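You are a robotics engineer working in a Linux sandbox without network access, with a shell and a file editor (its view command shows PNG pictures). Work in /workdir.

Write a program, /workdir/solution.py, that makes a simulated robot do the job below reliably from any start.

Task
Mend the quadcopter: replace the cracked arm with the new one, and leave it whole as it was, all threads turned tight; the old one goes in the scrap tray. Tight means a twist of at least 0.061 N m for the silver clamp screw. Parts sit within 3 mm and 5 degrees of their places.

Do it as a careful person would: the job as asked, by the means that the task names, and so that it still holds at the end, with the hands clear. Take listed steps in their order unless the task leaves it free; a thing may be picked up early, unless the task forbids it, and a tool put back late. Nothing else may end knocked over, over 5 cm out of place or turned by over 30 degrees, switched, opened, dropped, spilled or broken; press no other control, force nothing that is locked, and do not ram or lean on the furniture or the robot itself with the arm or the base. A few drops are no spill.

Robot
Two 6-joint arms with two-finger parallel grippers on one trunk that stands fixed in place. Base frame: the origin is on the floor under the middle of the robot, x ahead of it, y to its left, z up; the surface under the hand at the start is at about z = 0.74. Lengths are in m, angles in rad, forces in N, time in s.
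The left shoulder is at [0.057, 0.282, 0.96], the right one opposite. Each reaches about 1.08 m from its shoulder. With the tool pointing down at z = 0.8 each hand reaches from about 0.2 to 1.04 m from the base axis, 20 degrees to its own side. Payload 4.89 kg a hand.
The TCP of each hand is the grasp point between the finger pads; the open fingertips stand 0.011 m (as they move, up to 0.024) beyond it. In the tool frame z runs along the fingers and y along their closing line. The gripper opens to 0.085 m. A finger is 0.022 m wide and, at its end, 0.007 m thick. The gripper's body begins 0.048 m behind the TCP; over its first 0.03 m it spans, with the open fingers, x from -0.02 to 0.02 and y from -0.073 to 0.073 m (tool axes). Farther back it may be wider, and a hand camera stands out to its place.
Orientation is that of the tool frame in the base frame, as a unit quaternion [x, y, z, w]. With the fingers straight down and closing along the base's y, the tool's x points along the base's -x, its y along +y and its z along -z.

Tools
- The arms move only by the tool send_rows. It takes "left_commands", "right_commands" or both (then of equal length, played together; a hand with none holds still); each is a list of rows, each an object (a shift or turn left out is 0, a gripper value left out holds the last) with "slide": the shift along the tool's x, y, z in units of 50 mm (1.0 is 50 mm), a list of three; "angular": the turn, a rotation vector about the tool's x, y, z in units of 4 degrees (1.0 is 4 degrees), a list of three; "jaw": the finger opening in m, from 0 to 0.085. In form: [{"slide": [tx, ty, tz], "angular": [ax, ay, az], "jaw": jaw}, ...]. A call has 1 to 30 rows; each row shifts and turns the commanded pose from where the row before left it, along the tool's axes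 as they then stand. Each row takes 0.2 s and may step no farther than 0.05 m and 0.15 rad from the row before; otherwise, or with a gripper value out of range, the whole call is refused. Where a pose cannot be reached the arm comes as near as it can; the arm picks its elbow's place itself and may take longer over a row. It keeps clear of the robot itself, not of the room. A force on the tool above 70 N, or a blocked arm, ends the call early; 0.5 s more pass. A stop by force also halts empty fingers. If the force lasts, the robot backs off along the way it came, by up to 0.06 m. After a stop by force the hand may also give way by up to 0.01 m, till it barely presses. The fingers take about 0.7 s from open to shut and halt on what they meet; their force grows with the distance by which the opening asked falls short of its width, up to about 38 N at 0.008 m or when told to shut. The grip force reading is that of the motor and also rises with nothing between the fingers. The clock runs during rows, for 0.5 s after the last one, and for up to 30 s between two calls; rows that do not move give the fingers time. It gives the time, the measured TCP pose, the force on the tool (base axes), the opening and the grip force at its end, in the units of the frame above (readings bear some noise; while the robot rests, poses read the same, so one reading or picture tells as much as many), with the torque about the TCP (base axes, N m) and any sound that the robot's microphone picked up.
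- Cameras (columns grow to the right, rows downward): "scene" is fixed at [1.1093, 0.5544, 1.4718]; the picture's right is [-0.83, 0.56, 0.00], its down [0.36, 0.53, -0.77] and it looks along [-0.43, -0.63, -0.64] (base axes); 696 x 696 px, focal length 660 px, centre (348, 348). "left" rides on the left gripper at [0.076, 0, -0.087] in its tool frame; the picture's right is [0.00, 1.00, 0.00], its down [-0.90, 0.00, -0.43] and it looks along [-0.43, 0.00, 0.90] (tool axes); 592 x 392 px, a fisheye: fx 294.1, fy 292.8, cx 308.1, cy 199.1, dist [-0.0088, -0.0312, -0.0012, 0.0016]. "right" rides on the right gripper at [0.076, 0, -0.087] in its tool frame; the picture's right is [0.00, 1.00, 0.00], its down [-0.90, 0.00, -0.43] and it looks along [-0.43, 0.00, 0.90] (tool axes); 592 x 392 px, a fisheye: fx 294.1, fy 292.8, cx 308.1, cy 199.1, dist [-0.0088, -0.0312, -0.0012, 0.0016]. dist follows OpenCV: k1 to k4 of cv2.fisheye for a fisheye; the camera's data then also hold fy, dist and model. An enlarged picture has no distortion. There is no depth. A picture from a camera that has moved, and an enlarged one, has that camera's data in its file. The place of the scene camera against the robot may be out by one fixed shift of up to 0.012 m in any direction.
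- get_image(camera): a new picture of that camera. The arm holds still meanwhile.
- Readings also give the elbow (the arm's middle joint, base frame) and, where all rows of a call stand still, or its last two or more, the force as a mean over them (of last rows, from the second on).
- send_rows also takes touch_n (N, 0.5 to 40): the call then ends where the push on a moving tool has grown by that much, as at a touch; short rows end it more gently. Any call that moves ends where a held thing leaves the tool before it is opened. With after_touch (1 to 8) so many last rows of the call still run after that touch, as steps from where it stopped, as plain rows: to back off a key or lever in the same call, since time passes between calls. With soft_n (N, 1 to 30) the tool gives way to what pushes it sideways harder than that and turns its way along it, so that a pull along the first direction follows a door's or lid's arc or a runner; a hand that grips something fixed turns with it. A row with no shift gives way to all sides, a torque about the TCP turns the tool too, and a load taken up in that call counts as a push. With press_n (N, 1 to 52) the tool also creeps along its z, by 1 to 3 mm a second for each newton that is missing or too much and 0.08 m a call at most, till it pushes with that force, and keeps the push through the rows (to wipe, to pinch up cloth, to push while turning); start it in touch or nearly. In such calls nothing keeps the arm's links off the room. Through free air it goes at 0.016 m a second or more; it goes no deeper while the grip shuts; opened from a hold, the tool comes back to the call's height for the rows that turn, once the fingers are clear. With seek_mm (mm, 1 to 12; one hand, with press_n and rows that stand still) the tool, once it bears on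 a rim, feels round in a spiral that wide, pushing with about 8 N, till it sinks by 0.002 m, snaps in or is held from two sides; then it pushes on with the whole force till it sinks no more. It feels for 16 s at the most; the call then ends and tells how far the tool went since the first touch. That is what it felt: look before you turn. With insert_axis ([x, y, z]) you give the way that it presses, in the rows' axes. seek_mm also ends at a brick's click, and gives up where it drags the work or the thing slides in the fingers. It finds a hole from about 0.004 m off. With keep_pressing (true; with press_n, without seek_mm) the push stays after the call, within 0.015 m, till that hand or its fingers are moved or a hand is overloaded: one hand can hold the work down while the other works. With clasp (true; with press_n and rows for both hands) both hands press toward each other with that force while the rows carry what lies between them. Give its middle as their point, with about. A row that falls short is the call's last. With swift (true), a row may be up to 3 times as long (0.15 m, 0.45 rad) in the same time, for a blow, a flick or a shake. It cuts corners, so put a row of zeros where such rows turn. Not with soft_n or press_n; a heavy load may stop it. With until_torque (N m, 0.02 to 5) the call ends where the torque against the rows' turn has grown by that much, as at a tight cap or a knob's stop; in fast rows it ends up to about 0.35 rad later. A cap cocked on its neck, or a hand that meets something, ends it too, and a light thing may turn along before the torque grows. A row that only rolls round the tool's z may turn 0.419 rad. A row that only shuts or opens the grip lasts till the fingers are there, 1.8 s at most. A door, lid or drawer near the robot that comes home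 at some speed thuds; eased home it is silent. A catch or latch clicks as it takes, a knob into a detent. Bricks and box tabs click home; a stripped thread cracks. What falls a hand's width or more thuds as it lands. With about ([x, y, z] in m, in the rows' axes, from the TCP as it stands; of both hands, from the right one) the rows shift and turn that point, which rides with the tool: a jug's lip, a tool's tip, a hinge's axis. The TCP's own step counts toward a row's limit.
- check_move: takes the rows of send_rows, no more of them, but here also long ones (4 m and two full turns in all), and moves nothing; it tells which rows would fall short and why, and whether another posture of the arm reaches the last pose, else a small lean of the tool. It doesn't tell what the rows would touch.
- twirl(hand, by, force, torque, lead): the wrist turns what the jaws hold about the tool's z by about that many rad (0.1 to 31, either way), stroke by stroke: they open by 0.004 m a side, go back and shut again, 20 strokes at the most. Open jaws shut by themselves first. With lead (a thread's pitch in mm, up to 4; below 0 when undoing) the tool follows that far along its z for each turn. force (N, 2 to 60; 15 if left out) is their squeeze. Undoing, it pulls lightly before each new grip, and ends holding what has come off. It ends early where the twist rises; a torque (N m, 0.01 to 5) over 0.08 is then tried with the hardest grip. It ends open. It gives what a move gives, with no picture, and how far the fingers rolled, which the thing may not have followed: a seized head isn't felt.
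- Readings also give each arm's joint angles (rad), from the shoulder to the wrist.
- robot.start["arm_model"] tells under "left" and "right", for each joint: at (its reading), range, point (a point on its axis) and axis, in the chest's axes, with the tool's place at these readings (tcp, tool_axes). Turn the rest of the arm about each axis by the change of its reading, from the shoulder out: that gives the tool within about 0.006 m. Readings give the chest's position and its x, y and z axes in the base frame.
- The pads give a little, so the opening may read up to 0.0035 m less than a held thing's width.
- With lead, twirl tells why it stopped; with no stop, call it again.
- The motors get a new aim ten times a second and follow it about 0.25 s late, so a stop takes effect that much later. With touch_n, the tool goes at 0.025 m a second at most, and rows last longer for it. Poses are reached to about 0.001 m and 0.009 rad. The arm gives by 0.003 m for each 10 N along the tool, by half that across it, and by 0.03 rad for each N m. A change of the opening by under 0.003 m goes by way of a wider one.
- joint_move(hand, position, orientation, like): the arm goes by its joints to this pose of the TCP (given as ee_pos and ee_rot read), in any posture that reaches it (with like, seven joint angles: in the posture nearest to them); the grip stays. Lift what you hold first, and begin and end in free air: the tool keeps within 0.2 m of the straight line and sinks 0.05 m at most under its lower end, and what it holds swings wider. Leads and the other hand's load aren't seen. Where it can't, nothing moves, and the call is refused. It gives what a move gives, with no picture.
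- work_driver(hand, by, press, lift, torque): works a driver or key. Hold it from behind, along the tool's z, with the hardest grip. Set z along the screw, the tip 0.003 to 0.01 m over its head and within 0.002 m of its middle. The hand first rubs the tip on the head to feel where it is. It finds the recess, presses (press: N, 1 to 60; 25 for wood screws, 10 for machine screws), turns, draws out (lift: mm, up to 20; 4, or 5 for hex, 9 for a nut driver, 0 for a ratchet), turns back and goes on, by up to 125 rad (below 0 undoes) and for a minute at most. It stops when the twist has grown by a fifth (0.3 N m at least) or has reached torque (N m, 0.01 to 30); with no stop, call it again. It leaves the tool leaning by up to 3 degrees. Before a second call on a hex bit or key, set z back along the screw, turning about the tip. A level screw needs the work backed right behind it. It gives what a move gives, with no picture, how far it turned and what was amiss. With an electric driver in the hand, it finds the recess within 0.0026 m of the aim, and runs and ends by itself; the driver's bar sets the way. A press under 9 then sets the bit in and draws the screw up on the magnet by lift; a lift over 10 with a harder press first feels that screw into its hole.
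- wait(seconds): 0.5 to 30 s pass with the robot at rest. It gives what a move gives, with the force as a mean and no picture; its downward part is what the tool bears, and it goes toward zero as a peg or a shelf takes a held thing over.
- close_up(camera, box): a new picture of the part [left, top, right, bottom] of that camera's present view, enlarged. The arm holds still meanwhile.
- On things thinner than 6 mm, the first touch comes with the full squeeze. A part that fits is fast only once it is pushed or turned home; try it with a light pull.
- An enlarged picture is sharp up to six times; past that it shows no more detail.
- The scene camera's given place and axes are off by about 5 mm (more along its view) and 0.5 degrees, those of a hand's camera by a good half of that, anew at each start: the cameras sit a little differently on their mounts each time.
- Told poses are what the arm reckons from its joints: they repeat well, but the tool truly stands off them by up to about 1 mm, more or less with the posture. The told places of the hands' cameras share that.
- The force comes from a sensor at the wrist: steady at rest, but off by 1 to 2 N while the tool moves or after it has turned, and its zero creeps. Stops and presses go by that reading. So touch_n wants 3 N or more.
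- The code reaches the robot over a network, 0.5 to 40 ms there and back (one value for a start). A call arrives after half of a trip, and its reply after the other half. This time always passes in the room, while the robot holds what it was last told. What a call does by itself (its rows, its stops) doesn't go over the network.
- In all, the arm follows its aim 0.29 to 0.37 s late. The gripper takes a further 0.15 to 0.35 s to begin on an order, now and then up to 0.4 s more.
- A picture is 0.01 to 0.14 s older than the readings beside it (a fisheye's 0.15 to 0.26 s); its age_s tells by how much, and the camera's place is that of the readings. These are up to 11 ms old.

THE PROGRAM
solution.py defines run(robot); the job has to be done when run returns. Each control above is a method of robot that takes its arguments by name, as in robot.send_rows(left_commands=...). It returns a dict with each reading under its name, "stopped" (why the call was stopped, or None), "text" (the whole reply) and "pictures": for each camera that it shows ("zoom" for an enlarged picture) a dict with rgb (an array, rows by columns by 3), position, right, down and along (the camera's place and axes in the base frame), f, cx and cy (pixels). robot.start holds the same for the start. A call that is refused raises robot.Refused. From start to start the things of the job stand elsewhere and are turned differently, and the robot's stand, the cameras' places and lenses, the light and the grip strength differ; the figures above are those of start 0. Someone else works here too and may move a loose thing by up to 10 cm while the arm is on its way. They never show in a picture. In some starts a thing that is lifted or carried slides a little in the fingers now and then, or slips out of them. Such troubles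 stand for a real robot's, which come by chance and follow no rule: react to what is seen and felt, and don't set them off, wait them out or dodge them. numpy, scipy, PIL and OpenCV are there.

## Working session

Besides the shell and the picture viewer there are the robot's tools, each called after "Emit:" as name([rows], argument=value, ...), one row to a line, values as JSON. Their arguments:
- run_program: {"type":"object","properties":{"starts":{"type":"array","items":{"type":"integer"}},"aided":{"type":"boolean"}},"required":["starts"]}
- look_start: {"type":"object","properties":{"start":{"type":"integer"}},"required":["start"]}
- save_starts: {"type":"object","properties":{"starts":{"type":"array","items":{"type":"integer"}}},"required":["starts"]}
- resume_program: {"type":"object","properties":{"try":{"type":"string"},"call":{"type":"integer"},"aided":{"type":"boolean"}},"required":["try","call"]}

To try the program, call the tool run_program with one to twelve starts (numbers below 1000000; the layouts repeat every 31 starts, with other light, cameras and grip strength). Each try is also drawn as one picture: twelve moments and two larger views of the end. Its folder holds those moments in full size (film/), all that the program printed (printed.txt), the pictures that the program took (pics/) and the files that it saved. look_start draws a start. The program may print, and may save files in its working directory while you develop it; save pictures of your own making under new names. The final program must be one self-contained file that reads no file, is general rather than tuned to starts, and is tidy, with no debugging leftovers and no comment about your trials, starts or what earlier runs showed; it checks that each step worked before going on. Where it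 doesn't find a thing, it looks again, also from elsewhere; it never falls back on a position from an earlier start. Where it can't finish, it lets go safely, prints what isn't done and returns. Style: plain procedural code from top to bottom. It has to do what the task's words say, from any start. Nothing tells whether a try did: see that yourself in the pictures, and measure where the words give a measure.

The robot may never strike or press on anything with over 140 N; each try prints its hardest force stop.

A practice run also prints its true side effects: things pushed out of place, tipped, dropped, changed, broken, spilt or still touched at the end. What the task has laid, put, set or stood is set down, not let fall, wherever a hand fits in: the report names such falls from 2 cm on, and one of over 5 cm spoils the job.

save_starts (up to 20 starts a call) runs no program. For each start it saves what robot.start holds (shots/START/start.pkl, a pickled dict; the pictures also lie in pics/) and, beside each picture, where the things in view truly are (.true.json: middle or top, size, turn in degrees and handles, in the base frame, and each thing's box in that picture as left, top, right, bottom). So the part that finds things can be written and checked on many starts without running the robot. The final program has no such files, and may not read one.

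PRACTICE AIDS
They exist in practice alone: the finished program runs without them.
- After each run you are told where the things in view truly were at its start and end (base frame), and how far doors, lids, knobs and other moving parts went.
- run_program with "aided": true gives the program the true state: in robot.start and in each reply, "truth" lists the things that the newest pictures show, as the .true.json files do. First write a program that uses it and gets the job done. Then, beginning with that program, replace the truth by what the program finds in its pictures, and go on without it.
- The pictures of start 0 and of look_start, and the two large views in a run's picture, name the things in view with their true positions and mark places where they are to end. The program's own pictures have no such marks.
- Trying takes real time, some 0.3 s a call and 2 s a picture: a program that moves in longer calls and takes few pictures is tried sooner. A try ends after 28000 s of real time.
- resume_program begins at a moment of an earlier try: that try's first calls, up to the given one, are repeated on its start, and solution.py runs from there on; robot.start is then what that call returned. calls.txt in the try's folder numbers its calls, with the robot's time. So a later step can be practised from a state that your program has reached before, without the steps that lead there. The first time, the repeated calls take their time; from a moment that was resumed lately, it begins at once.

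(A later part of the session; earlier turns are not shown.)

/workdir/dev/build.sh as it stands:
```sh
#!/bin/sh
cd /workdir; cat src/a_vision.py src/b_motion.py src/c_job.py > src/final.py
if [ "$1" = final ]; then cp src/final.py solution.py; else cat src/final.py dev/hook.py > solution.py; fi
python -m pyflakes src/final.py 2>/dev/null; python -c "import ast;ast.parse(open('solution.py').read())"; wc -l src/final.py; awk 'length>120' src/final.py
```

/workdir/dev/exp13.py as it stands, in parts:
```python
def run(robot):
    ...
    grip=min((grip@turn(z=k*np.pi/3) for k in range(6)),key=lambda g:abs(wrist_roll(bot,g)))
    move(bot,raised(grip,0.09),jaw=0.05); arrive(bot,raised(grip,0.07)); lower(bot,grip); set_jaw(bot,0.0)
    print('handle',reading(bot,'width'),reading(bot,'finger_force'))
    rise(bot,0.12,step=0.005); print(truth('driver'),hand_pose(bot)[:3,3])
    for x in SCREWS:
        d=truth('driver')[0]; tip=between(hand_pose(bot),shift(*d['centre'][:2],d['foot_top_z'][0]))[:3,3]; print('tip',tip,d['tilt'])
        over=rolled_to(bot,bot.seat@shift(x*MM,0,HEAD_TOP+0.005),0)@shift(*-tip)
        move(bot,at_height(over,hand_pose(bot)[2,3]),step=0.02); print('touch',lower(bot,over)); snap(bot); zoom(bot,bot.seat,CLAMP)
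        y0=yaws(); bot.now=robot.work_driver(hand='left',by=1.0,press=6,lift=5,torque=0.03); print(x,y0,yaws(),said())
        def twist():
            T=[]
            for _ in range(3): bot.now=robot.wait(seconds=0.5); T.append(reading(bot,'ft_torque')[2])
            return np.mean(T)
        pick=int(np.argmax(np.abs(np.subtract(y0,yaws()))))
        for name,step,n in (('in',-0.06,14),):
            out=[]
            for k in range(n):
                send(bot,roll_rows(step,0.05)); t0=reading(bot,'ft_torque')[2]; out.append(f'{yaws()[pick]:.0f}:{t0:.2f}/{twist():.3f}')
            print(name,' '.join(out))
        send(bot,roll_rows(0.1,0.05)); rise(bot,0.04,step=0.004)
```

Emit:
resume_program(try="041_start2025", call=218, aided=true)

```text
start 2025: the program ran to its end; ended at 691 s after 191 calls; force stops 0; side effects: ra driver is still touched; picture: runs/043_start2025/film.png
truly, at the start (base frame, m): new arm middle [0.65, -0.105, 0.766], turned 71.0 degrees; red arm clamp middle [0.644, 0.071, 0.769], turned -135.0 degrees; silver clamp screw middle [0.653, 0.08, 0.766], turned -90.0 degrees; silver clamp screw middle [0.635, 0.062, 0.766], turned -90.0 degrees; cracked arm middle [0.615, 0.042, 0.772], turned -135.0 degrees; scrap tray top [0.784, -0.132, 0.744], turned -93.0 degrees; yellow hex driver middle [0.703, 0.325, 0.815], turned -90.0 degrees; long-range quadcopter middle [0.693, 0.12, 0.778], turned -90.0 degrees; scrap tray middle [0.784, -0.132, 0.755], turned -93.0 degrees; white cell collar middle [0.673, 0.595, 0.744], turned -87.0 degrees
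truly, at the end (base frame, m): new arm middle [0.614, 0.044, 0.772], turned -136.0 degrees; red arm clamp middle [0.643, 0.072, 0.769], turned -136.0 degrees; silver clamp screw middle [0.653, 0.081, 0.766], turned 27.0 degrees; silver clamp screw middle [0.634, 0.063, 0.766], turned -74.0 degrees; cracked arm middle [0.786, -0.132, 0.765], turned -93.0 degrees; scrap tray top [0.784, -0.132, 0.744], turned -93.0 degrees; yellow hex driver middle [0.653, 0.081, 0.888], turned 167.0 degrees; long-range quadcopter middle [0.693, 0.12, 0.778], turned -91.0 degrees; scrap tray middle [0.784, -0.132, 0.755], turned -93.0 degrees; leaflet middle [0.963, 0.131, 0.873], turned -88.0 degrees
yaws [74.0, -33.0]
handle 0.0227 34.2
[{'name': 'yellow hex driver', 'centre': [0.703, 0.325, 0.935], 'size': [0.026, 0.023, 0.143], 'yaw': -90.0, 'tilt': 0, 'foot_top_z': [0.863, 1.007]}] [0.7027 0.3254 0.9701]
tip [ 0.00037745 -0.00013816 -0.10710041] 0
touch False
13 [74.0, -33.0] [74.0, -33.0] ['turned: 0.035', 'stopped: the twist has grown']
in 74:0.19/0.193 74:0.30/0.253 74:0.39/0.307 74:0.38/0.330 74:0.40/0.317 74:0.42/0.323 74:0.41/0.390 74:0.46/0.380 74:0.48/0.403 74:0.55/0.463 74:0.55/0.443 74:0.63/0.547 74:0.59/0.543 74:0.62/0.550
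tip [ 0.00091739  0.00012626 -0.10649903] 0
touch False
-13 [74.0, -75.0] [66.0, -74.0] ['turned: 0.0', 'stopped: the twist has grown']
in 66:0.02/0.017 66:0.22/0.247 62:0.34/0.240 59:0.39/0.273 56:0.35/0.327 53:0.39/0.307 50:0.45/0.337 47:0.46/0.360 43:0.45/0.390 40:0.58/0.373 37:0.57/0.443 34:0.58/0.433 30:0.62/0.427 27:0.57/0.483
```

```bash
cd /workdir && sed -i -e "s/{yaws()\[pick\]:.0f}/{yaws()}/" -e "s/(('in',-0.06,14),)/(('in',-0.04,8),)/" -e "s/y0=yaws(); bot.now/print('idle',reading(bot,'ft_torque')[2]); y0=yaws(); bot.now/" dev/exp13.py && cat src/final.py dev/hook.py dev/exp13.py > solution.py
```

```text
(no output)
```

Emit:
resume_program(try="042_start2040", call=269, aided=true)

```text
start 2040: the program ran to its end; ended at 687 s after 136 calls; force stops 0; side effects: none; picture: runs/044_start2040/film.png
truly, at the start (base frame, m): new arm middle [0.621, -0.086, 0.766], turned 164.0 degrees; red arm clamp middle [0.789, 0.019, 0.769], turned 180.0 degrees; silver clamp screw middle [0.802, 0.019, 0.766], turned -135.0 degrees; silver clamp screw middle [0.776, 0.019, 0.766], turned -135.0 degrees; cracked arm middle [0.748, 0.019, 0.772], turned 180.0 degrees; scrap tray top [0.694, -0.225, 0.744], turned -143.0 degrees; scrap tray middle [0.694, -0.225, 0.755], turned -143.0 degrees; leaflet middle [0.967, -0.269, 0.873], turned -135.0 degrees; yellow hex driver middle [1.01, 0.157, 0.815], turned -135.0 degrees; long-range quadcopter middle [0.858, 0.019, 0.778], turned -135.0 degrees
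truly, at the end (base frame, m): new arm middle [0.748, 0.02, 0.772], turned 180.0 degrees; red arm clamp middle [0.789, 0.02, 0.769], turned 180.0 degrees; silver clamp screw middle [0.802, 0.02, 0.766], turned 8.0 degrees; silver clamp screw middle [0.776, 0.02, 0.766], turned -17.0 degrees; cracked arm middle [0.694, -0.225, 0.765], turned 37.0 degrees; scrap tray top [0.694, -0.225, 0.744], turned -143.0 degrees; yellow hex driver middle [1.01, 0.157, 0.815], turned -135.0 degrees; long-range quadcopter middle [0.858, 0.019, 0.778], turned -136.0 degrees
yaws [8.0, -17.0]
handle 0.0 20.9
[{'name': 'yellow hex driver', 'centre': [1.01, 0.157, 0.815], 'size': [0.026, 0.023, 0.143], 'yaw': -135.0, 'tilt': 0, 'foot_top_z': [0.744, 0.887]}] [0.9492 0.1643 1.1094]
tip [-8.29265247e-02  2.45648443e-04 -3.61095861e-01] 0
touch False
idle 0.0
13 [8.0, -17.0] [8.0, -17.0] ['turned: 0.0', 'stopped: shut, and nothing is held']
in [8.0, -17.0]:0.02/0.010 [8.0, -17.0]:0.02/0.033 [8.0, -17.0]:0.03/0.057 [8.0, -17.0]:0.05/0.040 [8.0, -17.0]:0.03/0.023 [8.0, -17.0]:0.05/0.053 [8.0, -17.0]:0.06/0.057 [8.0, -17.0]:0.07/0.067
tip [-0.08952995  0.04521469 -0.40838642] 0
touch False
idle 0.02
-13 [8.0, -17.0] [8.0, -17.0] ['turned: 0.0', 'stopped: shut, and nothing is held']
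in [8.0, -17.0]:-0.03/-0.023 [8.0, -17.0]:0.00/0.023 [8.0, -17.0]:0.02/0.017 [8.0, -17.0]:0.02/0.013 [8.0, -17.0]:0.03/0.027 [8.0, -17.0]:0.02/0.030 [8.0, -17.0]:0.00/0.047 [8.0, -17.0]:0.05/0.053
```

```bash
cd /workdir && dev/build.sh final && cmp solution.py dev/final_041.py && cmp solution.py runs/042_start2047/solution.py && echo restored
```

```text
1218 src/final.py
restored
```

```bash
cd /workdir && cat src/final.py dev/hook.py dev/exp13.py > solution.py; tail -n 1 runs/042_start2037/calls.txt
```

```text
210 455.6 s send_rows
```

Emit:
resume_program(try="042_start2037", call=210, aided=true)

```text
start 2037: the program ran to its end; ended at 635 s after 130 calls; force stops 0; side effects: ra driver is still touched; picture: runs/045_start2037/film.png
truly, at the start (base frame, m): new arm middle [0.583, -0.125, 0.761], turned 95.0 degrees; red arm clamp middle [0.644, 0.071, 0.769], turned -135.0 degrees; silver clamp screw middle [0.653, 0.08, 0.766], turned -90.0 degrees; silver clamp screw middle [0.635, 0.062, 0.766], turned -90.0 degrees; cracked arm middle [0.615, 0.042, 0.772], turned -135.0 degrees; scrap tray top [0.758, -0.134, 0.744], turned -101.0 degrees; yellow hex driver middle [0.703, 0.325, 0.815], turned -90.0 degrees; long-range quadcopter middle [0.693, 0.12, 0.778], turned -90.0 degrees; scrap tray middle [0.758, -0.134, 0.755], turned -101.0 degrees; leaflet middle [0.958, 0.11, 0.873], turned -88.0 degrees
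truly, at the end (base frame, m): new arm middle [0.614, 0.043, 0.772], turned -136.0 degrees; red arm clamp middle [0.643, 0.071, 0.769], turned -136.0 degrees; silver clamp screw middle [0.653, 0.081, 0.766], turned 41.0 degrees; silver clamp screw middle [0.634, 0.063, 0.766], turned 48.0 degrees; cracked arm middle [0.758, -0.13, 0.765], turned -101.0 degrees; scrap tray top [0.758, -0.134, 0.744], turned -101.0 degrees; yellow hex driver middle [0.653, 0.081, 0.888], turned -178.0 degrees; long-range quadcopter middle [0.693, 0.12, 0.778], turned -91.0 degrees; scrap tray middle [0.758, -0.134, 0.755], turned -101.0 degrees; leaflet middle [0.958, 0.11, 0.873], turned -88.0 degrees
yaws [56.0, 63.0]
handle 0.0229 36.9
[{'name': 'yellow hex driver', 'centre': [0.703, 0.324, 0.935], 'size': [0.026, 0.023, 0.143], 'yaw': -90.0, 'tilt': 0, 'foot_top_z': [0.863, 1.007]}] [0.7025 0.3247 0.97  ]
tip [-0.00011866 -0.00080095 -0.10700039] 0
touch False
idle 0.0
13 [56.0, 63.0] [56.0, 63.0] ['turned: 0.052', 'stopped: the twist has grown']
in [56.0, 63.0]:0.08/0.070 [56.0, 62.0]:0.27/0.190 [56.0, 60.0]:0.30/0.223 [56.0, 58.0]:0.31/0.237 [56.0, 56.0]:0.32/0.260 [56.0, 53.0]:0.34/0.267 [56.0, 51.0]:0.37/0.143 [56.0, 49.0]:0.40/0.310
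tip [ 0.00184471 -0.0003633  -0.10698932] 1
touch False
idle 0.01
-13 [56.0, 48.0] [56.0, 48.0] ['turned: 0.052', 'stopped: the twist has grown']
in [56.0, 48.0]:0.07/0.073 [55.0, 48.0]:0.24/0.160 [53.0, 48.0]:0.25/0.157 [50.0, 48.0]:0.31/0.173 [48.0, 48.0]:0.31/0.183 [46.0, 48.0]:0.33/0.223 [44.0, 48.0]:0.35/0.220 [41.0, 48.0]:0.34/0.217
```

```bash
cd /workdir && dev/build.sh final && cmp solution.py dev/final_041.py && cmp solution.py runs/042_start2047/solution.py && echo restored; grep -n "open(\|truth\|pickle\|imwrite\|imread" solution.py
```

```text
1218 src/final.py
restored
```

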